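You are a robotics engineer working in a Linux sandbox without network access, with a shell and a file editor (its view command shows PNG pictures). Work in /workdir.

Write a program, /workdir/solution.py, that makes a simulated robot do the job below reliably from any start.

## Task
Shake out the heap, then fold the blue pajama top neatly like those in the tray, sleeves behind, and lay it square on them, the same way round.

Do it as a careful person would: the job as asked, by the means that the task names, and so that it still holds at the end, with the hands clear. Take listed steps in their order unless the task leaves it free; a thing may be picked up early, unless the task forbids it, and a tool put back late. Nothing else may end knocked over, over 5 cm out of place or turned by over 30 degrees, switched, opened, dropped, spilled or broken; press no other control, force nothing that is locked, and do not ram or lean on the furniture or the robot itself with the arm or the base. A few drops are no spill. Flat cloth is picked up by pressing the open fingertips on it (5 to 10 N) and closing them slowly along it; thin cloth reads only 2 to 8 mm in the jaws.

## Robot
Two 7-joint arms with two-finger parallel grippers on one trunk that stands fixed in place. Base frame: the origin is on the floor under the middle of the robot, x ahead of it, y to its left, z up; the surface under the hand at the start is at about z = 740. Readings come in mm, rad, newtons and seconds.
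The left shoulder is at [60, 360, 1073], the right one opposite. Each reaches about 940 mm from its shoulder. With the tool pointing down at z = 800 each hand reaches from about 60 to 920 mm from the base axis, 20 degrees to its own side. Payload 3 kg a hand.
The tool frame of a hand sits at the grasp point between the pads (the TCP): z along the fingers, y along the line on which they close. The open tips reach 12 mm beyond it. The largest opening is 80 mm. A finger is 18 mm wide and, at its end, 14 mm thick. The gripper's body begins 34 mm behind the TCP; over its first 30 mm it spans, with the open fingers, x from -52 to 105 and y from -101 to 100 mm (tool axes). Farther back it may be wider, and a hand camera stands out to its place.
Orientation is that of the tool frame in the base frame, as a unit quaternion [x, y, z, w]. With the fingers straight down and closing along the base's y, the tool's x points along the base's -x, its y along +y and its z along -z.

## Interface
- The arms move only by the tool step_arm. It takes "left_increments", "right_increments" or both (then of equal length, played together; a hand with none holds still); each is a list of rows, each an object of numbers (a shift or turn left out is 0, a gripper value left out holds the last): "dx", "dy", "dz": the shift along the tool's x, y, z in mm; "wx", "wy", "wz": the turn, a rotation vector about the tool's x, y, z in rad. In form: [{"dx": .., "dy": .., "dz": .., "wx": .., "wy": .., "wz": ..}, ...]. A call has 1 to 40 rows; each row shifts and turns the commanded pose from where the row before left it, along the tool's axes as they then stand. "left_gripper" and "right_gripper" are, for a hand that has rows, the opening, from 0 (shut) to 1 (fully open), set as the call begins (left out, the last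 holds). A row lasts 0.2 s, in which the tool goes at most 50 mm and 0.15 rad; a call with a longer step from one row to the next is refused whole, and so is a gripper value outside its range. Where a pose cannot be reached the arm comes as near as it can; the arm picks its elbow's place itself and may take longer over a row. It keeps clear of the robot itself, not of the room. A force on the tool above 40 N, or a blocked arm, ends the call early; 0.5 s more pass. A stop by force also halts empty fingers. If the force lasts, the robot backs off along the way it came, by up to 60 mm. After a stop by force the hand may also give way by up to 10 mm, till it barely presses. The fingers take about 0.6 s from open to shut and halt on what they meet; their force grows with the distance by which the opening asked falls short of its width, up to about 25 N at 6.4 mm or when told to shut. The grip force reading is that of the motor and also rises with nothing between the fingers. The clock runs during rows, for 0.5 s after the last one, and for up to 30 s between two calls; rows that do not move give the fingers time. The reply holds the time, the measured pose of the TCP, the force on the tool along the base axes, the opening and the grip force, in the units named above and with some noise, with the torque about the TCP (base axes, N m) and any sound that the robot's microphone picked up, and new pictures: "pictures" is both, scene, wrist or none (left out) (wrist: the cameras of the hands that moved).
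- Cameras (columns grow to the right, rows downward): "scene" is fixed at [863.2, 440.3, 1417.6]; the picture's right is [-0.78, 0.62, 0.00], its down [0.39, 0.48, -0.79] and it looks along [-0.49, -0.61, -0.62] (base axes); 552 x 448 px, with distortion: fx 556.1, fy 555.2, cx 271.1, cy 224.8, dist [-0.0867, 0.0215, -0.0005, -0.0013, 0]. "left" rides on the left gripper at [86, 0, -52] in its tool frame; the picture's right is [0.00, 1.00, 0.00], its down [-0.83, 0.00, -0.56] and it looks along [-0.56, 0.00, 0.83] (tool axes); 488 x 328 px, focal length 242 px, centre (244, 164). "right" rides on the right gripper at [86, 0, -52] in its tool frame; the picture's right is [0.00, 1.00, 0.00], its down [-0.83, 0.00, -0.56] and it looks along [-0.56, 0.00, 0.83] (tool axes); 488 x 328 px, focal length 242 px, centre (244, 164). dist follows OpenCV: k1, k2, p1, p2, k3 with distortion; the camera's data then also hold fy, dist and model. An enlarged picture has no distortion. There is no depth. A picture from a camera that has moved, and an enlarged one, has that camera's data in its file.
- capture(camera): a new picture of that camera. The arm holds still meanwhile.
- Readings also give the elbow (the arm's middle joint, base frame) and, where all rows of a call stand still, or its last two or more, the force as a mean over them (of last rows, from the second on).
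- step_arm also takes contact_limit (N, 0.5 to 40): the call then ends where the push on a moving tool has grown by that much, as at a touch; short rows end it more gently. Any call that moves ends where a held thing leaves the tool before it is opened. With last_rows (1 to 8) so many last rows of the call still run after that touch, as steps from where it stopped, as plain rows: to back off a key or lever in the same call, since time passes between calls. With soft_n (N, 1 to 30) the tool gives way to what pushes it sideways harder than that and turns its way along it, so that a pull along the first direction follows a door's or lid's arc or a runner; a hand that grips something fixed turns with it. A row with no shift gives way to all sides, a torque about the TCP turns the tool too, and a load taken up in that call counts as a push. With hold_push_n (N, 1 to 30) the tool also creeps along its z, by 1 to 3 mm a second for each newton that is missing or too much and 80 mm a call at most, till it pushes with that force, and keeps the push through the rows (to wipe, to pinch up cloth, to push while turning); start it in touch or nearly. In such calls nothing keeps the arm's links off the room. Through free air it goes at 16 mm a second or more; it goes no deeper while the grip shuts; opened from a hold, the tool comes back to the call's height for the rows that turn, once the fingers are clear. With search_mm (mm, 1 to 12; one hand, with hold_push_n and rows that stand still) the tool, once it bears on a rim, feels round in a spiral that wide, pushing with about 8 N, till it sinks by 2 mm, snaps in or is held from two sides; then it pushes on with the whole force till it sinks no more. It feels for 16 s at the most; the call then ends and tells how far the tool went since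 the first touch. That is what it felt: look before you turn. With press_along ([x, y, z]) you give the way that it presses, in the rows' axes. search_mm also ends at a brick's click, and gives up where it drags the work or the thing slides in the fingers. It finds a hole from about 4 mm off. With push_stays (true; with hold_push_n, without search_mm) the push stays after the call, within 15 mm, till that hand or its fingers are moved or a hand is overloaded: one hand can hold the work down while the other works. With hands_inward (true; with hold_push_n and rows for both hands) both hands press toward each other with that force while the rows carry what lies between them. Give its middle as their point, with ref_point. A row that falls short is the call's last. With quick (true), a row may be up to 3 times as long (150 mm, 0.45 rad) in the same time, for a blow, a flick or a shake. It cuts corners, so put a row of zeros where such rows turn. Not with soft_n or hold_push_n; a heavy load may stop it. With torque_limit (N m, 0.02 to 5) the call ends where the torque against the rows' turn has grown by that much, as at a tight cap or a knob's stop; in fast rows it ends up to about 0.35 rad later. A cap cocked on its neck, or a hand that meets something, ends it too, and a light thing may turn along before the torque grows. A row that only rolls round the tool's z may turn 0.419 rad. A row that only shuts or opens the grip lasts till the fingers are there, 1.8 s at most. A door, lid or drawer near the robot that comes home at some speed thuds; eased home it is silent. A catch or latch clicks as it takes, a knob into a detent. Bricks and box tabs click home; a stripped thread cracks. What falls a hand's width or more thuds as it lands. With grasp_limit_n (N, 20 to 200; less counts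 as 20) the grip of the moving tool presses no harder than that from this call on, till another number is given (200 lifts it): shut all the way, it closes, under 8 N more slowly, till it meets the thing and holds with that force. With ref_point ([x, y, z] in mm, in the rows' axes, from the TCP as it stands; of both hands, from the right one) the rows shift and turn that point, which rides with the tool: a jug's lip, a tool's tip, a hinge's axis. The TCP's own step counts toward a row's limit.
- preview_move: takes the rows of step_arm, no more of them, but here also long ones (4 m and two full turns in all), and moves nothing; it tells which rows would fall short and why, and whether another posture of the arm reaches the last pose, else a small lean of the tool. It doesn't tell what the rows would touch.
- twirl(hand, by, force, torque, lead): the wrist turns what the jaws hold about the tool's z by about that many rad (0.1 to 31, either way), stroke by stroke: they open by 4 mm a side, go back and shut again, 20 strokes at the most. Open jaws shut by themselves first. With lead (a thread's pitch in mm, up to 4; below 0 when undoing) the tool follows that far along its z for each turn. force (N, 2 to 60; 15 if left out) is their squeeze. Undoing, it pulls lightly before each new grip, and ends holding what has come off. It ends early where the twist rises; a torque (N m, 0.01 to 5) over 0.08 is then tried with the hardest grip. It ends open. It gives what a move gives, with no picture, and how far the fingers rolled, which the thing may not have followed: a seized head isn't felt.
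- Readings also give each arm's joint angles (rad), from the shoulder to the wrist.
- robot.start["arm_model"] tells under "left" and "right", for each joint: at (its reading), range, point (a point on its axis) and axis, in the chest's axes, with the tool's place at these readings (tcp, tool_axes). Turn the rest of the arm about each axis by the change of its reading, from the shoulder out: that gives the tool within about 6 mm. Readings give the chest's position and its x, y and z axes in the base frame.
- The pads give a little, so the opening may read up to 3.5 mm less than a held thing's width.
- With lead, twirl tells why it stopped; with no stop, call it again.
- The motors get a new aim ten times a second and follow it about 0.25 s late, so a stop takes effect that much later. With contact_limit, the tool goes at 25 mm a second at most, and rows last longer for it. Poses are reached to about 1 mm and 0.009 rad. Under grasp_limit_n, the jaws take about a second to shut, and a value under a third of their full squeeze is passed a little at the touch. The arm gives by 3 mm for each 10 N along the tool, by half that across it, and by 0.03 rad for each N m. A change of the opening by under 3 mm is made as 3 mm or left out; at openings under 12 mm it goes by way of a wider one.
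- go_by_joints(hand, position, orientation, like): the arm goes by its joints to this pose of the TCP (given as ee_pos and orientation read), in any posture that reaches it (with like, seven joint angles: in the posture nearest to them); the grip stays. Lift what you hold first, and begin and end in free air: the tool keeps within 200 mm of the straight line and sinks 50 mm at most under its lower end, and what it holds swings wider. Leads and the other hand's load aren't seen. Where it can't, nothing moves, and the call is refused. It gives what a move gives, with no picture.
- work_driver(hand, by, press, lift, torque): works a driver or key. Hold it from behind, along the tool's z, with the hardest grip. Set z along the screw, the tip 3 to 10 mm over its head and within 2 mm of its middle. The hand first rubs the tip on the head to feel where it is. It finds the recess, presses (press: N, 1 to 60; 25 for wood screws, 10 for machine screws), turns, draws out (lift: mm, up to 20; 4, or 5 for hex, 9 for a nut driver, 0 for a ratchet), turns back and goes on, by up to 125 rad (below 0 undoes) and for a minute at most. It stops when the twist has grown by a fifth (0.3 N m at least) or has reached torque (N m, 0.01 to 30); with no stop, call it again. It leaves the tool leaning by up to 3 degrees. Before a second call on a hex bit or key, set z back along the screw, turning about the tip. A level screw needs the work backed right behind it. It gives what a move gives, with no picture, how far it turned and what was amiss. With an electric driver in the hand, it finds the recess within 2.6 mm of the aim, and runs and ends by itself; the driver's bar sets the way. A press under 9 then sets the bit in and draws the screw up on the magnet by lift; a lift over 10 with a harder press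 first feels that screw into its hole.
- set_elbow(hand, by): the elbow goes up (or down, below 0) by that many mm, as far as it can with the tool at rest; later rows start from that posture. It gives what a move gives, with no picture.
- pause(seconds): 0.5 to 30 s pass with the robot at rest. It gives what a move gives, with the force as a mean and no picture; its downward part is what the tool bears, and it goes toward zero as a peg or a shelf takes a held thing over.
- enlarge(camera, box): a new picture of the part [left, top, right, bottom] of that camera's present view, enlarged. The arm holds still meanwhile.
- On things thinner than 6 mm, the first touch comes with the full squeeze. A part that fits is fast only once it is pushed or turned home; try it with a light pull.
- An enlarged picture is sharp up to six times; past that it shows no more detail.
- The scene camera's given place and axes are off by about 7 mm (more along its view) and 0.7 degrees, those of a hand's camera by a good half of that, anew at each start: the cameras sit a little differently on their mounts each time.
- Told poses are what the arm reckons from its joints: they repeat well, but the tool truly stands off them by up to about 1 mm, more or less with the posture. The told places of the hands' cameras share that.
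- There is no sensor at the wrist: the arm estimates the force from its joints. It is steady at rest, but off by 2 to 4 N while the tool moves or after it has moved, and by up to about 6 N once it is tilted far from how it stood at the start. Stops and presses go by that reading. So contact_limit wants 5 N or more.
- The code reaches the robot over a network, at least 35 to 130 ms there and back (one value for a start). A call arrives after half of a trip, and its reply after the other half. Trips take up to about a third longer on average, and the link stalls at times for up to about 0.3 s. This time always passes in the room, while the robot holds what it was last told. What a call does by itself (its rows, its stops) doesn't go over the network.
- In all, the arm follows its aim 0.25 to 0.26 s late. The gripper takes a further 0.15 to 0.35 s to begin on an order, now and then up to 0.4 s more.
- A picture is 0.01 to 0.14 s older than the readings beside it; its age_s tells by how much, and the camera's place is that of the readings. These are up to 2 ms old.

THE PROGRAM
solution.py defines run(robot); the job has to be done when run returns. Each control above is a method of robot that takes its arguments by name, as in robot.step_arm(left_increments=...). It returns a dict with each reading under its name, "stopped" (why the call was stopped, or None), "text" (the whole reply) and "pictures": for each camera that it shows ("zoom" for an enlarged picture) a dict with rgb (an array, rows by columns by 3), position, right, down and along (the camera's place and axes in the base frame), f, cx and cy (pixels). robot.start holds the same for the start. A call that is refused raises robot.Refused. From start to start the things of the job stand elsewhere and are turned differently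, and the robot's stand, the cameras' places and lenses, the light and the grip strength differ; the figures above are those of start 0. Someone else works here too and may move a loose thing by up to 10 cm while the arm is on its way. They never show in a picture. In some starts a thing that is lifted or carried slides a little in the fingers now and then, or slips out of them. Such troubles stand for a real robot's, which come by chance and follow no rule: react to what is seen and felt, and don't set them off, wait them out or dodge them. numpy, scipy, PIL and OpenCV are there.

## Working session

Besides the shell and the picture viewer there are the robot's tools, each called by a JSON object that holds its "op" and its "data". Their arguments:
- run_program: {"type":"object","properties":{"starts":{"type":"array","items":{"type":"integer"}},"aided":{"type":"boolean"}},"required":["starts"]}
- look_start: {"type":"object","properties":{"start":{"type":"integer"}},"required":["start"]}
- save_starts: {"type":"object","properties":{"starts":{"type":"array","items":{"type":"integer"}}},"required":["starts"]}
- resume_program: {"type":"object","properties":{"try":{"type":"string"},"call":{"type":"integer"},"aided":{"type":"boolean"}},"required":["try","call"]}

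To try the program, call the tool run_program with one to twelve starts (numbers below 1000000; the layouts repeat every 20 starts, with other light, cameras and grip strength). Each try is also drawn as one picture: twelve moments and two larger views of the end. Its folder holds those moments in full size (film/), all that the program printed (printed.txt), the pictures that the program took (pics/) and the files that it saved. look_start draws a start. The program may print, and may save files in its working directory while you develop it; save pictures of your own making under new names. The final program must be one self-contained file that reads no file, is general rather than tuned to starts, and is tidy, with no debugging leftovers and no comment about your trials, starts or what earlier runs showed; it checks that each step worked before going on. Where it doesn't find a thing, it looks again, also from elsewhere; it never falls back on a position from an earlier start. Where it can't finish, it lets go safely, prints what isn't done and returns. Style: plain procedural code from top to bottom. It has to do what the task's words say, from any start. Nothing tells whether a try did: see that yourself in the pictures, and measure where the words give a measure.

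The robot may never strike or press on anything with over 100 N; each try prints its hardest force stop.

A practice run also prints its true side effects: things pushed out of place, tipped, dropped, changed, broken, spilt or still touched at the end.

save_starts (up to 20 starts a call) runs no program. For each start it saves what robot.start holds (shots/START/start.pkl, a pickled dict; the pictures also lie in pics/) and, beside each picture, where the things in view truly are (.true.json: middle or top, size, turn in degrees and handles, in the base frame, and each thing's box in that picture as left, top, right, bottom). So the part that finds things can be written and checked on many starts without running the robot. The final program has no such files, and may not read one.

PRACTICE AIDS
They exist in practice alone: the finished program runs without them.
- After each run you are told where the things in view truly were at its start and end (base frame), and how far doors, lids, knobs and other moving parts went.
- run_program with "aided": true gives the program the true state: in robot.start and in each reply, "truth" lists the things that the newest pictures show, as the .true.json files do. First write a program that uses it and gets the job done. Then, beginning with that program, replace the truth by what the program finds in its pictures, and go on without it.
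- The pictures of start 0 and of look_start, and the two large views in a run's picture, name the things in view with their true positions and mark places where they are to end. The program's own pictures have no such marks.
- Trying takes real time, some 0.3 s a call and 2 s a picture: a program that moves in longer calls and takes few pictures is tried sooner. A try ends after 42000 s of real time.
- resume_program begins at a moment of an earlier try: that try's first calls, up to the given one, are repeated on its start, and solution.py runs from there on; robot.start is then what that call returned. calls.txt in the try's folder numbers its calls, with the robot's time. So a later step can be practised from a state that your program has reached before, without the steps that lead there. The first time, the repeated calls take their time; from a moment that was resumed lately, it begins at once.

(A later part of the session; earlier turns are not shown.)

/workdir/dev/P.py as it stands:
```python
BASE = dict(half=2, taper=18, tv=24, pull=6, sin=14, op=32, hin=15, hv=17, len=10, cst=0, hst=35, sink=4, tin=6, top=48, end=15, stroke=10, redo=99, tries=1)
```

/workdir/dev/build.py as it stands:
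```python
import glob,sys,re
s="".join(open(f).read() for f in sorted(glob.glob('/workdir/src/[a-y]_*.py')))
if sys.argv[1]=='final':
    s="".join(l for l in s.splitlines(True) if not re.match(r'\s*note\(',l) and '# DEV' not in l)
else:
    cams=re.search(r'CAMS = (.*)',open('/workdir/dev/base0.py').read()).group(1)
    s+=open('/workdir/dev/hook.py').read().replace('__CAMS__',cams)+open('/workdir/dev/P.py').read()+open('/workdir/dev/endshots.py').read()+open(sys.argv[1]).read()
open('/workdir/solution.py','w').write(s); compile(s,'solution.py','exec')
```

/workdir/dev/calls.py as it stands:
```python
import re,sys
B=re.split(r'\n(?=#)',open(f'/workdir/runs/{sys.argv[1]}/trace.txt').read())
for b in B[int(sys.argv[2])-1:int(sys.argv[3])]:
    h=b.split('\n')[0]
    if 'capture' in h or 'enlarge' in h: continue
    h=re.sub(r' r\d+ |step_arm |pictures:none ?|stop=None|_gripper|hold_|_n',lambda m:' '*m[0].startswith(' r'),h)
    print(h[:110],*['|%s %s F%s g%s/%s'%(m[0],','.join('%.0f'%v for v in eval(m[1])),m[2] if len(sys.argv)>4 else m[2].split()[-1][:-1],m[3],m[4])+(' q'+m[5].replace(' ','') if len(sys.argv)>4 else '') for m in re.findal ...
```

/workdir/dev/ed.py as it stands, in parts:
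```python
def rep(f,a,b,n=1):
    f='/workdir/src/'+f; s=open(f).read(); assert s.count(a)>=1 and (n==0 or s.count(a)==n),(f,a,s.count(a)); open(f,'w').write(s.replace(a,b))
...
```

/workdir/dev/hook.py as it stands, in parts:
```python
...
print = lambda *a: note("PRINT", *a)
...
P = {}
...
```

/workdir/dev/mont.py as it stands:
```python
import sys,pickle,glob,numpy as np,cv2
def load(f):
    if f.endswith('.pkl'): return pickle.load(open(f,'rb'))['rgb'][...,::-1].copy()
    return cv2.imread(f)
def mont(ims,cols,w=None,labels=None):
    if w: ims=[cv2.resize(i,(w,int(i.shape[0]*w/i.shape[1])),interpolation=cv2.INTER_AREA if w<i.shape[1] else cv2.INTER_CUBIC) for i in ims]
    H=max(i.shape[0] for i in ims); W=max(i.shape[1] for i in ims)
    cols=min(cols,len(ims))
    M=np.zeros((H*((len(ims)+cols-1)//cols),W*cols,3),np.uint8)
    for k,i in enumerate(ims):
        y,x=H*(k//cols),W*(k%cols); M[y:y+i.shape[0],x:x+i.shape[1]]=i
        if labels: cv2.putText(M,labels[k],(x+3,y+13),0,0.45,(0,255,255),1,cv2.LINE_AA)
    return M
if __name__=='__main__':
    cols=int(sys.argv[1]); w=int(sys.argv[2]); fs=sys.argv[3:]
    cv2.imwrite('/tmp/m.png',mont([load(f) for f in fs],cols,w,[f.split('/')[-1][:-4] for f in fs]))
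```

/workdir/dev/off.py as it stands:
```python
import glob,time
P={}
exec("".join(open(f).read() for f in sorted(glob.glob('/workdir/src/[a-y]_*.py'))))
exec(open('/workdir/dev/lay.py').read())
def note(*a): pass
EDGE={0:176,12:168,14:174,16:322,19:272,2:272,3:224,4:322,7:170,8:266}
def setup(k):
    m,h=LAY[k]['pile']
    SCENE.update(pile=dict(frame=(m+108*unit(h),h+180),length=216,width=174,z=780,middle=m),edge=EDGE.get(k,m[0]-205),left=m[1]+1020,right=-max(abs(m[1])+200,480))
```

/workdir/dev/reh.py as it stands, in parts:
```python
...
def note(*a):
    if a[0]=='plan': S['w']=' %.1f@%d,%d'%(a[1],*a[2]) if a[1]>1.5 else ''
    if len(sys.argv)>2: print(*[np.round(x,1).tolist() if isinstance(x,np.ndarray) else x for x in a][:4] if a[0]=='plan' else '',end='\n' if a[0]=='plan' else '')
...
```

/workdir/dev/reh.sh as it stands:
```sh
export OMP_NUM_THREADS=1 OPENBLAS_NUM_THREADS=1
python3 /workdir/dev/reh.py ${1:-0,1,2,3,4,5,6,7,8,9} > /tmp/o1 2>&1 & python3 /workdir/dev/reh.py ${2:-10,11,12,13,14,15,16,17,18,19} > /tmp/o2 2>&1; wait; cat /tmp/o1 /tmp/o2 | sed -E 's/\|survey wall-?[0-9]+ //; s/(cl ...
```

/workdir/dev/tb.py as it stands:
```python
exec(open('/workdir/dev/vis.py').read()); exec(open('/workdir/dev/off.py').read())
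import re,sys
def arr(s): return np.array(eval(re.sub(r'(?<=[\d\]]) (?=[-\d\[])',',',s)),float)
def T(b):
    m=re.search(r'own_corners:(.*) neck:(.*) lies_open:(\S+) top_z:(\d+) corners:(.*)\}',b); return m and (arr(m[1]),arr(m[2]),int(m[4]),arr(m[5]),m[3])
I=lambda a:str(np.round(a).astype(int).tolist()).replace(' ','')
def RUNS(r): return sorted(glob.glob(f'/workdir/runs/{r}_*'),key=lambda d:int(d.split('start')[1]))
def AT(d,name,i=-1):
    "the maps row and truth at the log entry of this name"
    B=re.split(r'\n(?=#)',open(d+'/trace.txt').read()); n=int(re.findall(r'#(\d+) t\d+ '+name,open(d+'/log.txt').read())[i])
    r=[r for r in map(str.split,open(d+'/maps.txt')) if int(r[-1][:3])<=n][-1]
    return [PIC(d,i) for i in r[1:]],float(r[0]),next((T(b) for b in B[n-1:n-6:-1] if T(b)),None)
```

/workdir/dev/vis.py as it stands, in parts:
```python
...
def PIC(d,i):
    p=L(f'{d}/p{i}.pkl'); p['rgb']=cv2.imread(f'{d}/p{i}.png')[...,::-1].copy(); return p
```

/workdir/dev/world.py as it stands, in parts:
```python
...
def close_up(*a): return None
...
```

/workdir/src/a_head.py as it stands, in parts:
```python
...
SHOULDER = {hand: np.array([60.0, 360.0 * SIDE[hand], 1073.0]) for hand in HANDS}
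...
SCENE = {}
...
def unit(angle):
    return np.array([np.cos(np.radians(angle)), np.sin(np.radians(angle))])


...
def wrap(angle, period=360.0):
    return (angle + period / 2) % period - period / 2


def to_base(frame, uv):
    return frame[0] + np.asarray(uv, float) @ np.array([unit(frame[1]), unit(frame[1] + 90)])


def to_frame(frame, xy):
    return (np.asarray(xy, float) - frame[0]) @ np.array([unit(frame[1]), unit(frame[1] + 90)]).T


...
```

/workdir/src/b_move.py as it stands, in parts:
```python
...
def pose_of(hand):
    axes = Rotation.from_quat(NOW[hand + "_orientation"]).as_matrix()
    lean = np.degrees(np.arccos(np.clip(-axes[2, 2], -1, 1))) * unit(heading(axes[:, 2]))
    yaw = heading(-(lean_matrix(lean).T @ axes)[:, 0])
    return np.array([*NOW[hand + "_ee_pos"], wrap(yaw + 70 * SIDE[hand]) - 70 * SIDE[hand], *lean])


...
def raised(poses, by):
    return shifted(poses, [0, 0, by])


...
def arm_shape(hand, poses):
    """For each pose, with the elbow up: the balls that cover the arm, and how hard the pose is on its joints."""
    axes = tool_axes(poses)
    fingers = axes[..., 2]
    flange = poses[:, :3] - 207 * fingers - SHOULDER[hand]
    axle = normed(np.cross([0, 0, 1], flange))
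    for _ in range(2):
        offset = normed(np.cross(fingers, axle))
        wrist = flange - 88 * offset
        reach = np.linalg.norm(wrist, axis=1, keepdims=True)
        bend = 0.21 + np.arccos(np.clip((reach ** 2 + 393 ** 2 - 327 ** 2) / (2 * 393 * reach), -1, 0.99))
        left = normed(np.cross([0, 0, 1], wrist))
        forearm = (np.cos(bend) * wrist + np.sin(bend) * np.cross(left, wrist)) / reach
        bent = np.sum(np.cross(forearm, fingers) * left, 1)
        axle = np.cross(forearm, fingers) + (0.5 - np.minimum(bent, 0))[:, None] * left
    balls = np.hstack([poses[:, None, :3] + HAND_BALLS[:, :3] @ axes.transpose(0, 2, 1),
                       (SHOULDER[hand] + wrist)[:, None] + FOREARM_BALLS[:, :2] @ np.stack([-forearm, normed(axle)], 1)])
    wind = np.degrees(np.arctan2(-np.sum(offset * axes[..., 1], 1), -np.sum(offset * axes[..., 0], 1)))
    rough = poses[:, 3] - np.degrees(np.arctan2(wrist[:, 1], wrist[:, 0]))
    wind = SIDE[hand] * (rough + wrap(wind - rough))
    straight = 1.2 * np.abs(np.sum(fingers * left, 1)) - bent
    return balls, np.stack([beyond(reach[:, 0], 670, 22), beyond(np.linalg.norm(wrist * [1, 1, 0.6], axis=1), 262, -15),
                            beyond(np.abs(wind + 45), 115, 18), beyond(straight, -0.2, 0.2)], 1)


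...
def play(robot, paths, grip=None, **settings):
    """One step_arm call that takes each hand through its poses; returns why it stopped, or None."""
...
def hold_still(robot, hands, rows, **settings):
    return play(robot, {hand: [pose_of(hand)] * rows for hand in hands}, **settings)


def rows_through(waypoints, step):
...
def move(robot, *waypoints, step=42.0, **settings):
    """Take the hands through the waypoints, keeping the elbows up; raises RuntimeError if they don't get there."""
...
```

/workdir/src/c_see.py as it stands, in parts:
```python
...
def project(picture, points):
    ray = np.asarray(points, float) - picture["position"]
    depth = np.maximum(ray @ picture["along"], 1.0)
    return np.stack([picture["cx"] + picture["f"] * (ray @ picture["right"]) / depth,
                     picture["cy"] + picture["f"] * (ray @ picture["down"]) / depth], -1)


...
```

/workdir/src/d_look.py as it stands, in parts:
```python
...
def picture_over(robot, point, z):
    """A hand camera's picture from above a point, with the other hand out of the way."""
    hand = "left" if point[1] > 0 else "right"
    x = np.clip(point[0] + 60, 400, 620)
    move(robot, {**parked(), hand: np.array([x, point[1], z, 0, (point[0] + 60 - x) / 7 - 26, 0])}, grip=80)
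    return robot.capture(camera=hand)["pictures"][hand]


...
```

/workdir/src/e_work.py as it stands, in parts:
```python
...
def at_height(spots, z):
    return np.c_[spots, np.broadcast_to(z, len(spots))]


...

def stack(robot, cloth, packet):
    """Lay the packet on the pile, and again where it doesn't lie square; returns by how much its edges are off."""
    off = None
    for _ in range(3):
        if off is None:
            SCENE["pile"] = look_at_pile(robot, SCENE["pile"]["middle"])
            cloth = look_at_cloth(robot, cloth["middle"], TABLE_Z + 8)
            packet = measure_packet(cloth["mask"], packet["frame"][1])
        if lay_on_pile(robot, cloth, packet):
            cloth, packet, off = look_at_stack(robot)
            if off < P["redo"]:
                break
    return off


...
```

View /tmp/m.png

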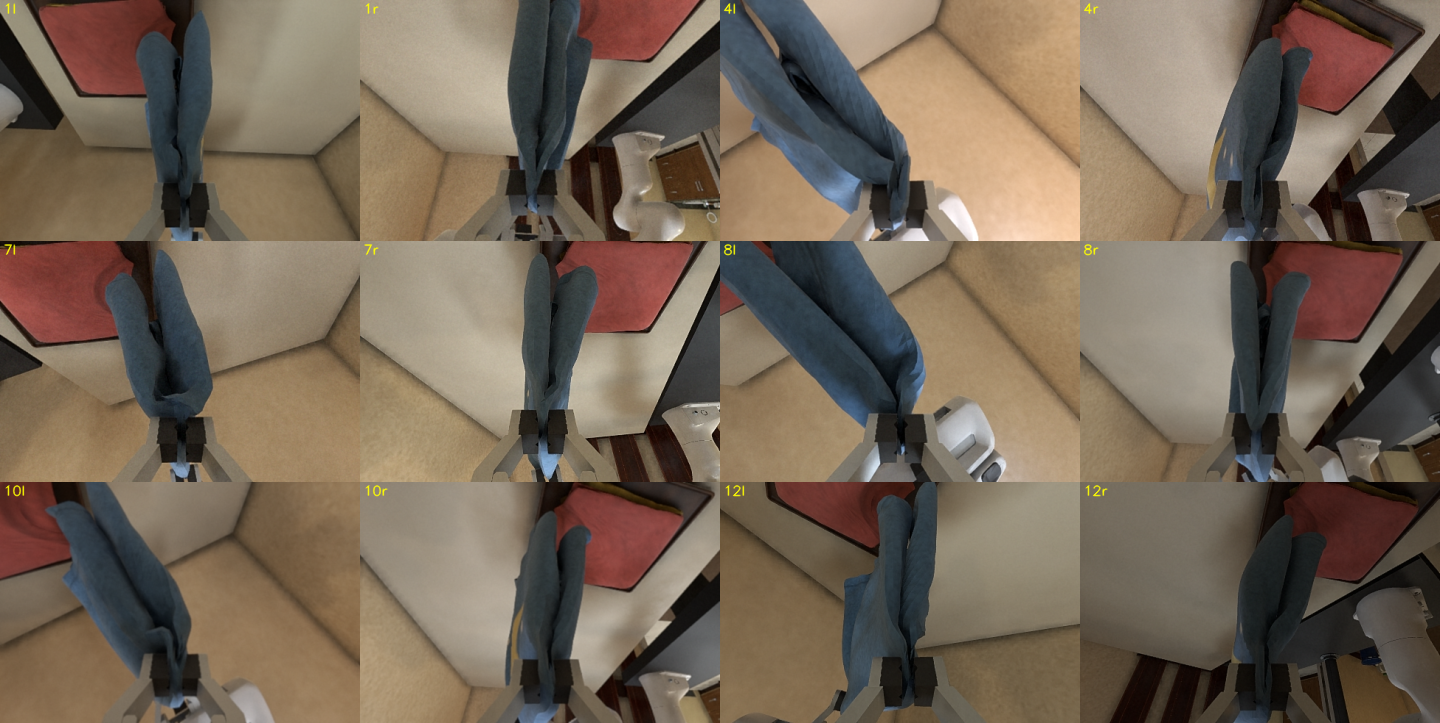

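```bash
cd /workdir; cat dev/world.py; grep -n "def \|class " dev/sim.py; cat dev/vis.py
```

```text
# synthetic cloth states for rehearsing the arm motions (offline or in the air)
W = {}
def _cloth(poly):
    m = cv2.fillPoly(np.zeros(MAP_XY.shape[:2], np.uint8), [np.round((np.asarray(poly) - MAP_XY[0, 0]) / CELL)[:, ::-1].astype(np.int32)], 1) > 0
    d = ndimage.distance_transform_edt(m) - ndimage.distance_transform_edt(~m)
    return dict(mask=m, depth=(d * CELL).astype(np.float32), border=border(m), middle=MAP_XY[m].mean(0), print=m & False, whole=True, z=744)
def _shape(frame, lo=-999, hi=999, u0=0, u1=999):
    h = np.array([p for part in OUTLINE.values() for p in part], float); p = along_line(np.vstack([h, h[::-1] * [1, -1]]), 3)
    t = np.clip(p[:, 0] - 100, 0, 999) / 315 * 17; p[:, 1] = np.clip(p[:, 1], lo - 3 + t, hi + 3 - t)
    return _cloth(to_base(frame, np.clip(p, [u0, -999], [u1, 999])))
_ps, _to = plan_spread, turn_over
def plan_spread(*a):
    g = _ps(*a); W.update(frame=g, lo=-208, hi=215); W["c"] = _shape(g, -208, 215); return g
def turn_over(robot, cloth, spots, radii, strokes, inward, thickness):
    f = W["frame"]; W["frame"] = f = (f[0] - 12 * unit(inward), f[1]); d = round(wrap(inward - f[1]) / 90)
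    if d == 1: W["lo"] = -88
    elif d == -1: W["hi"] = 88
    W["c"] = _shape(f, W["lo"], W["hi"], 0, 224 if abs(d) == 2 else 999); TAG("f%d" % d)
    return _to(robot, cloth, spots, radii, strokes, inward, thickness)
def map_cloth(p, z): return W["c"]
def close_up(*a): return None
def mismatch(*a): return 0
def pile_strays(p): return False
def map_pile(p): return dict(W["pile"])
def red_patch(p, z): return outside(W["pile"], MAP_XY) < 0, True
def table_edge(p, s, d): return {180: [W["edge"], 0], 90: [0, W["left"]], -90: [0, W["pile"]["middle"][1] - 300]}[d]
EDGE = {0:180,1:236,10:274,12:176,14:178,16:328,19:276,2:276,3:228,4:326,7:182,8:270}
LEFT = {0:638,1:686,10:686,12:658,14:644,16:644,19:686,2:686,3:596,4:640,7:594,8:500}
def rehearse(robot, k, m, h, heap, ang):
    m = np.array(m); W.update(pile=dict(frame=(m + 108 * unit(h), h + 181), length=216, width=174, top=787, middle=m, fill=.95), edge=EDGE.get(k, 50 * round((m[0] - 235) / 50) + 28), left=LEFT.get(k, 620))
    TAG("survey"); survey(robot)
    W["c"] = _cloth(to_base((np.array(heap), ang), [[122, 0], [60, 65], [-60, 65], [-122, 0], [-60, -65], [60, -65]]))
    cloth = look_at_cloth(robot, np.array([560, 0])); TAG("heap")
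    near = shake_out_heap(robot, cloth, outer_tips(cloth, 0))
    frame = (near - [318, 0], 0.0); W["c"] = _shape(frame, -200, 200, 140); cloth = look_at_cloth(robot, near); TAG("spread")
    near = spread_by(robot, cloth, frame, [hem_corner(cloth, frame, side) for side in (1, -1)], [LENGTH - 15] * 2, 0)
    cloth = look_at_cloth(robot, near); W["laid"] = W["frame"]
    cloth, strip = fold_sides(robot, cloth, W["frame"]); cloth, packet = fold_hem(robot, cloth, strip); TAG("stack")
    SCENE["pile"] = look_at_pile(robot, m); look_at_cloth(robot, cloth["middle"]); lay_on_pile(robot, cloth, packet); TAG("end")
    W["c"] = _shape(SCENE["pile"]["frame"], -91, 91, 0, 224); look_at_stack(robot); let_go_safely(robot); TAG("")
4:def _rot(a,t):
7:def FK(h,q):
12:def ik(h,q,pos,axes,n=6):
20:def true_balls(h,q):
23:def margins(Q):
29:def elbow_up(h,q):
36:class Sim:
38:    def __init__(s,k=0):
40:    def reset(s): m=getattr(s,'m',None); s.m={}; return m
41:    def out(s):
46:    def log(s,**m):
48:    def step_arm(s,**kw):
63:    def set_elbow(s,hand,by):
65:    def capture(s,camera): return s.out()
66:    def go_by_joints(s,hand,**kw): return s.set_elbow(hand,0)
67:def ms(m): return ' '.join('%s%d'%(k[:2],v) for k,v in m.items())
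68:def bad(m):
import sys,pickle,glob,time; sys.path.insert(0,'/workdir/dev')
from mont import mont
for f in sorted(glob.glob('/workdir/src/[a-y]_*.py')): exec(open(f).read())
def L(f): return pickle.load(open(f,'rb'))
def px(xy): return np.round((np.asarray(xy)-MAP_XY[0,0])/CELL)[...,::-1].astype(np.int32)
def draw(pics,cloth=None,frame=None,z=745,pts=(),size=150,rects=(),mid=None):
    M=np.zeros((*MAP_XY.shape[:2],3),np.uint8)
    for p in pics[::-1]:
        rgb,seen=top_view(p,z); M[seen]=np.clip(rgb[seen][:,::-1]*1.2,0,255)
    if cloth is not None and frame is not None and 0: cv2.polylines(M,[px(cloth['border'])],True,(255,255,255),1)
    if frame is not None:
        for part in OUTLINE.values():
            for s in (1,-1): cv2.polylines(M,[px(to_base(frame,np.array(part)*[1,s]))],False,(0,0,255),1)
    for r in rects:
        cv2.polylines(M,[px(to_base(r['frame'],np.array([[0,-.5],[0,.5],[1,.5],[1,-.5]])*[r['length'],r['width']]))],True,(0,255,0),1)
    for p in pts: cv2.circle(M,tuple(map(int,px(p[:2]))),3,(0,255,255),1)
    c=px(mid if mid is not None else (cloth['border'].min(0)+cloth['border'].max(0))/2); M=np.pad(M,((size,size),(size,size),(0,0)))
    return M[c[1]:c[1]+2*size,c[0]:c[0]+2*size]
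def note(*a): print(*a)
def PIC(d,i):
    p=L(f'{d}/p{i}.pkl'); p['rgb']=cv2.imread(f'{d}/p{i}.png')[...,::-1].copy(); return p
```

```bash
cd /workdir; cp -r src dev/src_015; python3 - <<'E'
exec(open('dev/ed.py').read())
rep('e_work.py','def stack(robot, cloth, packet):','''def straighten(robot, packet):
    """Press the open fingertips on the top as it lies on the pile, and slide it square."""
    pile = SCENE["pile"]
    hand = "left" if pile["middle"][1] > 0 else "right"
    frames = [(item["middle"], item["frame"][1]) for item in (packet, pile)]
    grips = np.array(P["grips"], float)
    pulls = to_frame((0, frames[1][1]), to_base(frames[1], grips) - to_base(frames[0], grips))
    grip = grips[np.argmax(np.sum(pulls * grips, 1))]
    lean = np.interp(np.linalg.norm(to_base(frames[1], grip) - SHOULDER[hand][:2]), [250, 360], [26, 0])
    start, end = ({hand: np.r_[to_base(frame, grip), pile["top"] + 24, wrap(frame[1], 180), lean * unit(frame[1])]} for frame in frames)
    note("slide", grip, end[hand] - start[hand])
    move(robot, raised(start, 80), raised(start, 25), start, grip=P["sop"])
    hold_still(robot, [hand], 2, hold_push_n=P["sf"])
    play(robot, rows_through([raised(end, pose_of(hand)[2] - end[hand][2])], 6), hold_push_n=P["sf"])
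    move(robot, raised(end, 70))


def stack(robot, cloth, packet):''')
rep('e_work.py','''            if off < P["redo"]:
                break
''','''            for _ in range(2):
                straighten(robot, packet)
                cloth, packet, off = look_at_stack(robot)
            break
''')
E
cat > dev/endshots.py <<'E'
_las = look_at_stack
def look_at_stack(robot):
    r = _las(robot)
    pile = SCENE["pile"]; box = at_height(to_base((pile["middle"], pile["frame"][1]), [[u, v] for u in (-150, 150) for v in (-125, 125)]), 800)
    note("shots a", close_up(robot, "right", picture_over(robot, pile["middle"] + [10, 0], 1080), box)["id"])
    return r
E
sed -i 's/redo=99/sop=70, sf=5, grips=[[0, 0]]/' dev/P.py
cat > dev/v9.py <<'E'
def variant(k):
    i = [0, 2, 3, 5, 6, 9, 11, 14, 4, 12, 17, 19].index(k)
    top, tin = [(48, 5), (50, 7)][i >= 6]
    g = [[[0, 0]], [[-50, 0], [-20, 0]], [[-55, 32], [-55, -32], [30, 32], [30, -32]]][i % 3]; sf = [3.5, 6][i // 3 % 2]
    return dict(BASE, top=top, tin=tin, grips=g, sf=sf, sop=[76, 76, 56][i % 3], tag=f"{top}/{i % 3}/{sf}")
E
sed -i 's/look_at_stack(robot); let_go_safely/straighten(robot, look_at_stack(robot)[1]); let_go_safely/' dev/world.py
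sed -i 's/grips=\[\[0, 0\]\]/grips=[[30, 32]]/' dev/P.py; bash dev/reh.sh | cut -c1-200; python3 dev/build.py dev/v9.py
```

```text
0 [360. 256.] -48.0  |f2 3.2@0,11  |stack 1.8@0,7 sw-33
1 [528. 388.] -78.0  |f2 4.1@0,28  |stack 3.7@0,24  |end wall-13
2 [432. 280.] -60.0  |f-2 3.6@0,11  
3 [372. 244.] -54.0  |f-2 3.5@0,11  
4 [540. 328.] -78.0  |f2 5.3@6,28 q484 sw-34 |stack 3.2@0,24  
5 [444. 292.] -63.0  |f-2 3.8@0,10  
6 [444. 292.] -63.0  |f-2 3.8@0,10  
7 [372. 244.] -54.0  |f-2 3.5@0,11  |stack 6.1@13,5 joint4
8 [420. 268.] -57.0  |f-1 wall-19 |f-2 3.5@0,11  |end wall-36
9 [360. 256.] -51.0  |f-2 3.3@0,11   
10 [420. 280.] -57.0  |f-2 3.3@0,11  
11 [384. 304.] -54.0  |f-2 3.0@0,11  wall2
12 [360. 244.] -54.0  |f-2 3.3@0,11  |stack 3.0@12,23 sw-34
13 [372. 244.] -54.0  |f-2 3.5@0,11  
14 [360. 232.] -54.0  |f-2 3.5@0,11  |stack 2.5@0,7 joint9
15 [540. 352.] -78.0  |f2 5.5@6,28  |stack 3.3@0,24 
16 [540. 328.] -78.0  |f2 5.3@6,28 q484 sw-32 |stack 3.3@0,24 
17 [492. 364.] -72.0  |f-2 3.3@0,24  |stack 3.0@0,24  
18 [372. 292.] -51.0  |f-2 3.1@0,11  
19 [516. 412.] -75.0  |f1 3.8@0,3  |f2 3.0@0,28  |stack 3.6@0,24  wall9 |end wall0
```

{"op": "run_program", "data": {"starts": [0,2,3,5,6,9,11,14,4,12,17,19], "aided": true}}

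```text
start 0: the program ran to its end; ended at 223 s after 151 calls; force stops 0; side effects: none; picture: runs/016_start0/film.png
truly, at the start (base frame, mm): blue pajama top middle [562.0, 17.0, 772.0], its own corners (two of the hem, then the upper outer ends) [[484.0, 33.0, 741.0], [557.0, 22.0, 741.0], [585.0, -91.0, 741.0], [528.0, 105.0, 741.0]], the middle of its top edge [638.0, -26.0, 745.0], 20% lying open; folded red pajama top middle [398.0, -373.0, 776.0], turned -61.0 degrees; folded yellow pajama top middle [401.0, -385.0, 755.0], turned -63.0 degrees; valet tray middle [400.0, -378.0, 747.0], turned -62.0 degrees
truly, at the end (base frame, mm): blue pajama top middle [376.0, -385.0, 799.0], its own corners (two of the hem, then the upper outer ends) [[402.0, -303.0, 791.0], [439.0, -387.0, 790.0], [431.0, -395.0, 798.0], [376.0, -338.0, 796.0]], the middle of its top edge [487.0, -313.0, 788.0], 31% lying open; folded red pajama top middle [399.0, -373.0, 776.0], turned -61.0 degrees; folded yellow pajama top middle [401.0, -385.0, 755.0], turned -63.0 degrees; valet tray middle [400.0, -378.0, 747.0], turned -62.0 degrees

start 2: the program ran to its end; ended at 232 s after 153 calls; force stops 0; side effects: none; picture: runs/016_start2/film.png
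truly, at the start (base frame, mm): blue pajama top middle [642.0, -27.0, 772.0], its own corners (two of the hem, then the upper outer ends) [[564.0, -41.0, 741.0], [635.0, -24.0, 741.0], [703.0, -118.0, 741.0], [577.0, 43.0, 741.0]], the middle of its top edge [728.0, -39.0, 745.0], 20% lying open; folded red pajama top middle [465.0, -348.0, 776.0], turned -82.0 degrees; valet tray middle [465.0, -353.0, 747.0], turned -83.0 degrees
truly, at the end (base frame, mm): blue pajama top middle [444.0, -353.0, 800.0], its own corners (two of the hem, then the upper outer ends) [[520.0, -288.0, 791.0], [528.0, -385.0, 794.0], [476.0, -415.0, 804.0], [455.0, -321.0, 803.0]], the middle of its top edge [569.0, -340.0, 788.0], 29% lying open; folded red pajama top middle [465.0, -348.0, 776.0], turned -82.0 degrees; valet tray middle [465.0, -353.0, 747.0], turned -83.0 degrees

start 3: the program ran to its end; ended at 233 s after 154 calls; force stops 0; side effects: none; picture: runs/016_start3/film.png
truly, at the start (base frame, mm): blue pajama top middle [686.0, -84.0, 772.0], its own corners (two of the hem, then the upper outer ends) [[609.0, -66.0, 741.0], [681.0, -79.0, 741.0], [707.0, -192.0, 741.0], [655.0, 5.0, 741.0]], the middle of its top edge [761.0, -129.0, 745.0], 20% lying open; folded red pajama top middle [436.0, -448.0, 776.0], turned -90.0 degrees; valet tray middle [435.0, -453.0, 747.0], turned -91.0 degrees
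truly, at the end (base frame, mm): blue pajama top middle [418.0, -451.0, 800.0], its own corners (two of the hem, then the upper outer ends) [[492.0, -388.0, 790.0], [494.0, -485.0, 791.0], [442.0, -500.0, 797.0], [451.0, -405.0, 800.0]], the middle of its top edge [543.0, -467.0, 788.0], 30% lying open; folded red pajama top middle [436.0, -448.0, 776.0], turned -90.0 degrees

start 5: the program ran to its end; ended at 226 s after 150 calls; force stops 0; side effects: none; picture: runs/016_start5/film.png
truly, at the start (base frame, mm): blue pajama top middle [623.0, -36.0, 772.0], its own corners (two of the hem, then the upper outer ends) [[544.0, -41.0, 741.0], [616.0, -32.0, 741.0], [673.0, -134.0, 741.0], [567.0, 41.0, 741.0]], the middle of its top edge [707.0, -58.0, 745.0], 21% lying open; folded red pajama top middle [477.0, -355.0, 776.0], turned -68.0 degrees; folded yellow pajama top middle [480.0, -362.0, 755.0], turned -71.0 degrees; valet tray middle [478.0, -360.0, 747.0], turned -70.0 degrees
truly, at the end (base frame, mm): blue pajama top middle [460.0, -361.0, 800.0], its own corners (two of the hem, then the upper outer ends) [[512.0, -304.0, 789.0], [520.0, -385.0, 790.0], [526.0, -390.0, 792.0], [475.0, -315.0, 795.0]], the middle of its top edge [580.0, -309.0, 788.0], 30% lying open; folded red pajama top middle [477.0, -355.0, 776.0], turned -68.0 degrees; valet tray middle [478.0, -360.0, 747.0], turned -70.0 degrees

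start 6: the program ran to its end; ended at 223 s after 151 calls; force stops 0; side effects: none; picture: runs/016_start6/film.png
truly, at the start (base frame, mm): blue pajama top middle [651.0, 21.0, 772.0], its own corners (two of the hem, then the upper outer ends) [[576.0, 47.0, 741.0], [646.0, 27.0, 741.0], [660.0, -89.0, 741.0], [629.0, 113.0, 741.0]], the middle of its top edge [721.0, -31.0, 745.0], 21% lying open; folded red pajama top middle [475.0, -322.0, 776.0], turned -95.0 degrees; folded yellow pajama top middle [473.0, -335.0, 755.0], turned -97.0 degrees; valet tray middle [473.0, -327.0, 747.0], turned -96.0 degrees
truly, at the end (base frame, mm): blue pajama top middle [455.0, -320.0, 800.0], its own corners (two of the hem, then the upper outer ends) [[537.0, -276.0, 789.0], [531.0, -354.0, 792.0], [469.0, -355.0, 800.0], [474.0, -262.0, 799.0]], the middle of its top edge [577.0, -321.0, 788.0], 28% lying open; folded red pajama top middle [475.0, -322.0, 776.0], turned -95.0 degrees; folded yellow pajama top middle [473.0, -335.0, 755.0], turned -97.0 degrees; valet tray middle [473.0, -327.0, 747.0], turned -96.0 degrees

start 9: the program ran to its end; ended at 226 s after 151 calls; force stops 0; side effects: none; picture: runs/016_start9/film.png
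truly, at the start (base frame, mm): blue pajama top middle [664.0, 26.0, 772.0], its own corners (two of the hem, then the upper outer ends) [[590.0, -2.0, 741.0], [657.0, 27.0, 741.0], [740.0, -54.0, 741.0], [589.0, 83.0, 741.0]], the middle of its top edge [751.0, 28.0, 745.0], 21% lying open; folded red pajama top middle [445.0, -349.0, 776.0], turned -105.0 degrees; folded yellow pajama top middle [441.0, -358.0, 755.0], turned -108.0 degrees; valet tray middle [442.0, -354.0, 747.0], turned -106.0 degrees
truly, at the end (base frame, mm): blue pajama top middle [425.0, -349.0, 801.0], its own corners (two of the hem, then the upper outer ends) [[503.0, -321.0, 790.0], [470.0, -390.0, 795.0], [444.0, -406.0, 807.0], [451.0, -316.0, 805.0]], the middle of its top edge [542.0, -390.0, 788.0], 28% lying open; folded red pajama top middle [445.0, -349.0, 776.0], turned -105.0 degrees; folded yellow pajama top middle [441.0, -358.0, 755.0], turned -108.0 degrees; valet tray middle [442.0, -354.0, 747.0], turned -106.0 degrees

start 11: the program ran to its end; ended at 212 s after 148 calls; force stops 0; side effects: none; picture: runs/016_start11/film.png
truly, at the start (base frame, mm): blue pajama top middle [679.0, 74.0, 772.0], its own corners (two of the hem, then the upper outer ends) [[600.0, 87.0, 741.0], [673.0, 79.0, 741.0], [707.0, -32.0, 741.0], [641.0, 161.0, 741.0]], the middle of its top edge [756.0, 34.0, 745.0], 21% lying open; folded red pajama top middle [437.0, -301.0, 776.0], turned -91.0 degrees; folded yellow pajama top middle [435.0, -311.0, 755.0], turned -93.0 degrees; valet tray middle [435.0, -306.0, 747.0], turned -92.0 degrees
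truly, at the end (base frame, mm): blue pajama top middle [421.0, -304.0, 800.0], its own corners (two of the hem, then the upper outer ends) [[496.0, -273.0, 791.0], [471.0, -347.0, 789.0], [472.0, -355.0, 799.0], [455.0, -264.0, 797.0]], the middle of its top edge [553.0, -308.0, 784.0], 29% lying open; folded red pajama top middle [437.0, -301.0, 776.0], turned -91.0 degrees; folded yellow pajama top middle [435.0, -311.0, 755.0], turned -93.0 degrees; valet tray middle [435.0, -306.0, 747.0], turned -92.0 degrees

start 14: the program ran to its end; ended at 237 s after 157 calls; force stops 0; side effects: none; picture: runs/016_start14/film.png
truly, at the start (base frame, mm): blue pajama top middle [656.0, -23.0, 772.0], its own corners (two of the hem, then the upper outer ends) [[579.0, -6.0, 741.0], [651.0, -18.0, 741.0], [677.0, -131.0, 741.0], [624.0, 66.0, 741.0]], the middle of its top edge [731.0, -68.0, 745.0], 21% lying open; folded red pajama top middle [404.0, -434.0, 776.0], turned -116.0 degrees; valet tray middle [401.0, -438.0, 747.0], turned -117.0 degrees
truly, at the end (base frame, mm): blue pajama top middle [381.0, -429.0, 801.0], its own corners (two of the hem, then the upper outer ends) [[450.0, -434.0, 791.0], [410.0, -506.0, 788.0], [366.0, -500.0, 810.0], [411.0, -404.0, 797.0]], the middle of its top edge [500.0, -483.0, 788.0], 30% lying open; folded red pajama top middle [404.0, -434.0, 776.0], turned -116.0 degrees

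start 4: the program ran to its end; ended at 229 s after 153 calls; force stops 0; side effects: none; picture: runs/016_start4/film.png
truly, at the start (base frame, mm): blue pajama top middle [694.0, 4.0, 772.0], its own corners (two of the hem, then the upper outer ends) [[616.0, -8.0, 741.0], [687.0, 7.0, 741.0], [753.0, -89.0, 741.0], [632.0, 76.0, 741.0]], the middle of its top edge [780.0, -10.0, 745.0], 20% lying open; folded red pajama top middle [532.0, -364.0, 776.0], turned -107.0 degrees; folded yellow pajama top middle [527.0, -371.0, 755.0], turned -110.0 degrees; valet tray middle [529.0, -368.0, 747.0], turned -108.0 degrees
truly, at the end (base frame, mm): blue pajama top middle [505.0, -364.0, 802.0], its own corners (two of the hem, then the upper outer ends) [[591.0, -361.0, 790.0], [567.0, -430.0, 788.0], [491.0, -419.0, 801.0], [526.0, -333.0, 800.0]], the middle of its top edge [620.0, -407.0, 788.0], 27% lying open; folded red pajama top middle [532.0, -364.0, 776.0], turned -107.0 degrees; valet tray middle [529.0, -368.0, 747.0], turned -108.0 degrees

start 12: the program ran to its end; ended at 230 s after 150 calls; force stops 0; side effects: none; picture: runs/016_start12/film.png
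truly, at the start (base frame, mm): blue pajama top middle [630.0, 3.0, 772.0], its own corners (two of the hem, then the upper outer ends) [[556.0, 32.0, 741.0], [625.0, 9.0, 741.0], [633.0, -107.0, 741.0], [612.0, 96.0, 741.0]], the middle of its top edge [696.0, -53.0, 745.0], 21% lying open; folded red pajama top middle [376.0, -413.0, 776.0], turned -65.0 degrees; valet tray middle [377.0, -418.0, 747.0], turned -66.0 degrees
truly, at the end (base frame, mm): blue pajama top middle [356.0, -426.0, 800.0], its own corners (two of the hem, then the upper outer ends) [[403.0, -330.0, 788.0], [453.0, -423.0, 791.0], [412.0, -469.0, 797.0], [347.0, -392.0, 796.0]], the middle of its top edge [465.0, -379.0, 788.0], 28% lying open; folded red pajama top middle [377.0, -413.0, 776.0], turned -65.0 degrees

start 17: the program ran to its end; ended at 224 s after 153 calls; force stops 0; side effects: none; picture: runs/016_start17/film.png
truly, at the start (base frame, mm): blue pajama top middle [641.0, 15.0, 772.0], its own corners (two of the hem, then the upper outer ends) [[565.0, -7.0, 741.0], [634.0, 17.0, 741.0], [711.0, -71.0, 741.0], [570.0, 78.0, 741.0]], the middle of its top edge [728.0, 11.0, 745.0], 21% lying open; folded red pajama top middle [461.0, -247.0, 776.0], turned -91.0 degrees; folded yellow pajama top middle [459.0, -257.0, 755.0], turned -94.0 degrees; valet tray middle [459.0, -251.0, 747.0], turned -92.0 degrees
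truly, at the end (base frame, mm): blue pajama top middle [443.0, -236.0, 800.0], its own corners (two of the hem, then the upper outer ends) [[525.0, -210.0, 791.0], [517.0, -292.0, 791.0], [472.0, -279.0, 801.0], [464.0, -193.0, 800.0]], the middle of its top edge [564.0, -237.0, 788.0], 27% lying open; folded red pajama top middle [461.0, -247.0, 776.0], turned -91.0 degrees; folded yellow pajama top middle [459.0, -257.0, 755.0], turned -94.0 degrees; valet tray middle [459.0, -252.0, 747.0], turned -92.0 degrees

start 19: the program ran to its end; ended at 231 s after 149 calls; force stops 0; side effects: none; picture: runs/016_start19/film.png
truly, at the start (base frame, mm): blue pajama top middle [745.0, 177.0, 772.0], its own corners (two of the hem, then the upper outer ends) [[670.0, 205.0, 741.0], [740.0, 183.0, 741.0], [750.0, 67.0, 741.0], [726.0, 270.0, 741.0]], the middle of its top edge [812.0, 122.0, 745.0], 21% lying open; folded red pajama top middle [478.0, -188.0, 776.0], turned -86.0 degrees; folded yellow pajama top middle [480.0, -195.0, 755.0], turned -89.0 degrees; valet tray middle [477.0, -194.0, 747.0], turned -87.0 degrees
truly, at the end (base frame, mm): blue pajama top middle [445.0, -193.0, 800.0], its own corners (two of the hem, then the upper outer ends) [[494.0, -140.0, 790.0], [519.0, -258.0, 791.0], [491.0, -237.0, 806.0], [459.0, -154.0, 809.0]], the middle of its top edge [571.0, -169.0, 788.0], 29% lying open; folded red pajama top middle [478.0, -189.0, 776.0], turned -86.0 degrees; folded yellow pajama top middle [480.0, -195.0, 755.0], turned -89.0 degrees; valet tray middle [477.0, -194.0, 747.0], turned -87.0 degrees
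```

```bash
cd /workdir/runs; cat > ../dev/top.py <<'E'
# top.py run [i,j,..] : states on the pile drawn in the pile's frame as the program measured it
exec(open('/workdir/dev/tb.py').read()); ims=[];labs=[]
sel=eval('[%s]'%sys.argv[2]) if len(sys.argv)>2 else [-1]
for d in RUNS(sys.argv[1]):
    log=open(d+'/log.txt').read(); M=re.findall(r'shots a (\S+)',log); k=int(d.split('start')[1])
    if not M: print(k,'none'); continue
    s=re.findall(r'pile:\{frame:\[\[.*?\] (\S+)\] middle:(\[.*?\])',log)[-1]; f=(arr(s[1]),LAY[k%20]['pile'][1]+180)
    for i in sel:
        p=PIC(d,M[min(i,len(M)-1)])
        XY=to_base(f,np.stack(np.meshgrid(np.arange(-140,150.),np.arange(-122,122.),indexing='ij'),-1)); q=project(p,np.dstack([XY,np.full(XY.shape[:2],800)])).astype(np.float32)
        im=cv2.remap(p['rgb'],q[...,0],q[...,1],cv2.INTER_LINEAR)[...,::-1]; im=np.clip(im*(200/np.median(im[80:220,60:180,0])),0,255).astype(np.uint8).copy(); cv2.rectangle(im,(122-94,140-114),(122+94,140+114),(255,255,255))
        ims.append(im); labs.append('%d:%d'%(k,i))
    print(k,(re.search(r'tag:([^ }]*)',log) or '  ')[1],*['%sx%s e%s %s'%(a,b,c,I(arr(e))) if a else '>'+I(arr(g)[[0,1,3]]) for a,b,c,e,g in re.findall(r'final.*length:(\d+) width:(\d+) excess:(\S+).*off (\[.*?\])|slide \[.*?\] (\[.*?\])',log)],'miss' if 'miss' in log else '')
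cv2.imwrite('/tmp/m.png',mont(ims,6,None,labs))
E
python3 ../dev/top.py 016 0,2; python3 ../dev/tru.py 016 | sed 's/hem\[.*END//'; python3 ../dev/calls.py 016_start4 124 145
```

```text
0 48/0/3.5 242x188 e4 [2,13,15,-2] >[10,-3,-5] 246x187 e4 [4,9,16,-1] >[8,-1,-4] 248x186 e5 [3,8,16,-1] 
2 48/1/3.5 235x185 e5 [-3,6,14,4] >[7,1,0] 239x186 e5 [0,6,14,5] >[5,1,1] 241x185 e5 [3,5,14,4] 
3 48/2/3.5 244x191 e13 [8,14,11,13] >[0,-2,-1] 244x193 e13 [10,14,11,15] >[-2,0,-1] 246x195 e10 [10,14,13,15] 
4 50/2/3.5 228x178 e7 [-7,-7,11,12] >[9,11,5] 230x179 e5 [-6,-6,13,10] >[9,7,3] 230x178 e5 [-6,-7,12,10] 
5 48/0/6 246x184 e7 [8,9,16,-1] >[6,-3,-4] 247x183 e6 [8,8,16,0] >[5,-1,-3] 247x182 e6 [9,8,15,0] 
6 48/1/6 235x186 e10 [0,12,11,7] >[4,-1,0] 239x184 e11 [4,10,12,7] >[2,0,0] 242x184 e10 [6,11,12,7] 
9 48/2/6 241x185 e8 [7,0,8,15] >[1,8,3] 244x187 e10 [7,1,10,13] >[1,3,1] 242x189 e9 [7,0,9,14] 
11 50/0/3.5 247x176 e4 [9,0,15,-2] >[2,0,0] 250x177 e6 [11,0,17,2] >[1,1,0] 248x179 e5 [11,-1,17,2] 
12 50/0/6 233x187 e5 [-3,8,12,0] >[8,0,-2] 235x188 e5 [-1,8,12,2] >[7,1,-2] 235x186 e5 [-1,6,12,2] 
14 50/1/3.5 243x190 e4 [4,2,16,15] >[11,6,5] 248x188 e5 [6,2,16,8] >[4,2,2] 249x187 e5 [7,0,16,8] 
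17 50/1/6 225x187 e7 [-10,22,12,-14] >[10,-20,-2] 240x182 e10 [4,14,10,-8] >[2,-15,0] 239x178 e13 [2,12,10,-4] 
19 50/2/6 244x185 e15 [1,11,25,10] >[9,-6,-4] 246x185 e13 [3,9,24,10] >[8,-4,-3] 246x185 e13 [3,9,24,10] 
0 48/0/3.5 pk224x176x40  u-19,3 v0,-11 h36 neck-9 hemv[-59,32]
2 48/1/3.5 pk222x185x42  u-20,-2 v-6,-6 h38 neck6 hemv[-52,45]
3 48/2/3.5 pk221x185x37  u-20,-4 v-9,5 h35 neck18 hemv[-60,37]
4 50/2/3.5 pk220x165x44  u-26,-10 v-13,-2 h46 neck15 hemv[-20,53]
5 48/0/6 pk230x168x42  u-12,0 v-2,-15 h35 neck-4 hemv[-34,44]
6 48/1/6 pk211x182x38  u-22,-6 v-5,-5 h41 neck-9 hemv[-51,27]
9 48/2/6 pk216x178x37  u-24,-6 v-8,4 h41 neck14 hemv[-42,33]
11 50/0/3.5 pk227x173x43  u-3,0 v-12,-9 h35 neck4 hemv[-29,45]
12 50/0/6 pk211x181x38  u-28,-5 v-6,-3 h40 neck6 hemv[-64,42]
14 50/1/3.5 pk221x185x34  u-18,-2 v-6,-1 h37 neck1 hemv[-20,62]
17 50/1/6 pk211x176x39  u-23,-3 v5,-20 h40 neck-11 hemv[-38,44]
19 50/2/6 pk224x175x58  u-28,12 v-8,-15 h38 neck-12 hemv[-47,73]
#125 t198.7 1 {left:1.00 right:1.00}  |l 480,271,1170 F-2.40 g79.6/0.0 |r 605,-368,1080 F-1.60 g79.6/0.1
#128 t202.0 8 {right:0.70}  |l 480,271,1170 F-2.10 g79.6/0.0 |r 587,-368,816 F0.40 g55.7/0.1
#129 t203.0 2 {push:4}  |l 480,271,1170 F-2.00 g79.6/0.1 |r 587,-368,813 F0.50 g55.7/0.1
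#130 t204.2 3 {push:4}  |l 480,271,1170 F-2.30 g79.6/0.1 |r 596,-356,809 F-0.40 g55.7/0.1
#131 t205.5 2 {}  |l 480,271,1170 F-2.80 g79.6/0.0 |r 596,-356,885 F-1.20 g55.7/0.0
#132 t207.3 6 {left:1.00 right:1.00}  |l 480,269,1170 F-0.60 g79.6/0.0 |r 519,-403,1080 F-0.50 g79.6/0.0
#134 t208.7 3 {left:1.00 right:1.00}  |l 480,270,1171 F-1.30 g79.6/0.0 |r 620,-339,1079 F-0.10 g79.6/0.1
#136 t210.5 1 {left:1.00 right:1.00}  |l 481,270,1169 F-1.00 g79.6/0.0 |r 606,-371,1080 F-0.10 g79.6/0.0
#139 t213.8 8 {right:0.70}  |l 481,271,1169 F0.10 g79.6/0.1 |r 586,-362,814 F0.40 g55.7/0.0
#140 t214.8 2 {push:4}  |l 481,270,1169 F0.10 g79.6/0.0 |r 585,-363,812 F2.10 g55.7/0.1
#141 t216.0 3 {push:4}  |l 480,270,1170 F0.10 g79.6/0.1 |r 597,-356,810 F0.50 g55.7/0.1
#142 t217.1 2 {}  |l 481,270,1169 F-0.80 g79.6/0.1 |r 597,-356,884 F-1.00 g55.7/0.0
#143 t219.1 6 {left:1.00 right:1.00}  |l 480,270,1170 F-0.30 g79.6/0.1 |r 518,-403,1081 F-0.20 g79.6/0.0
#145 t220.4 3 {left:1.00 right:1.00}  |l 479,270,1170 F0.60 g79.6/0.1 |r 620,-339,1079 F0.20 g79.6/0.0
```

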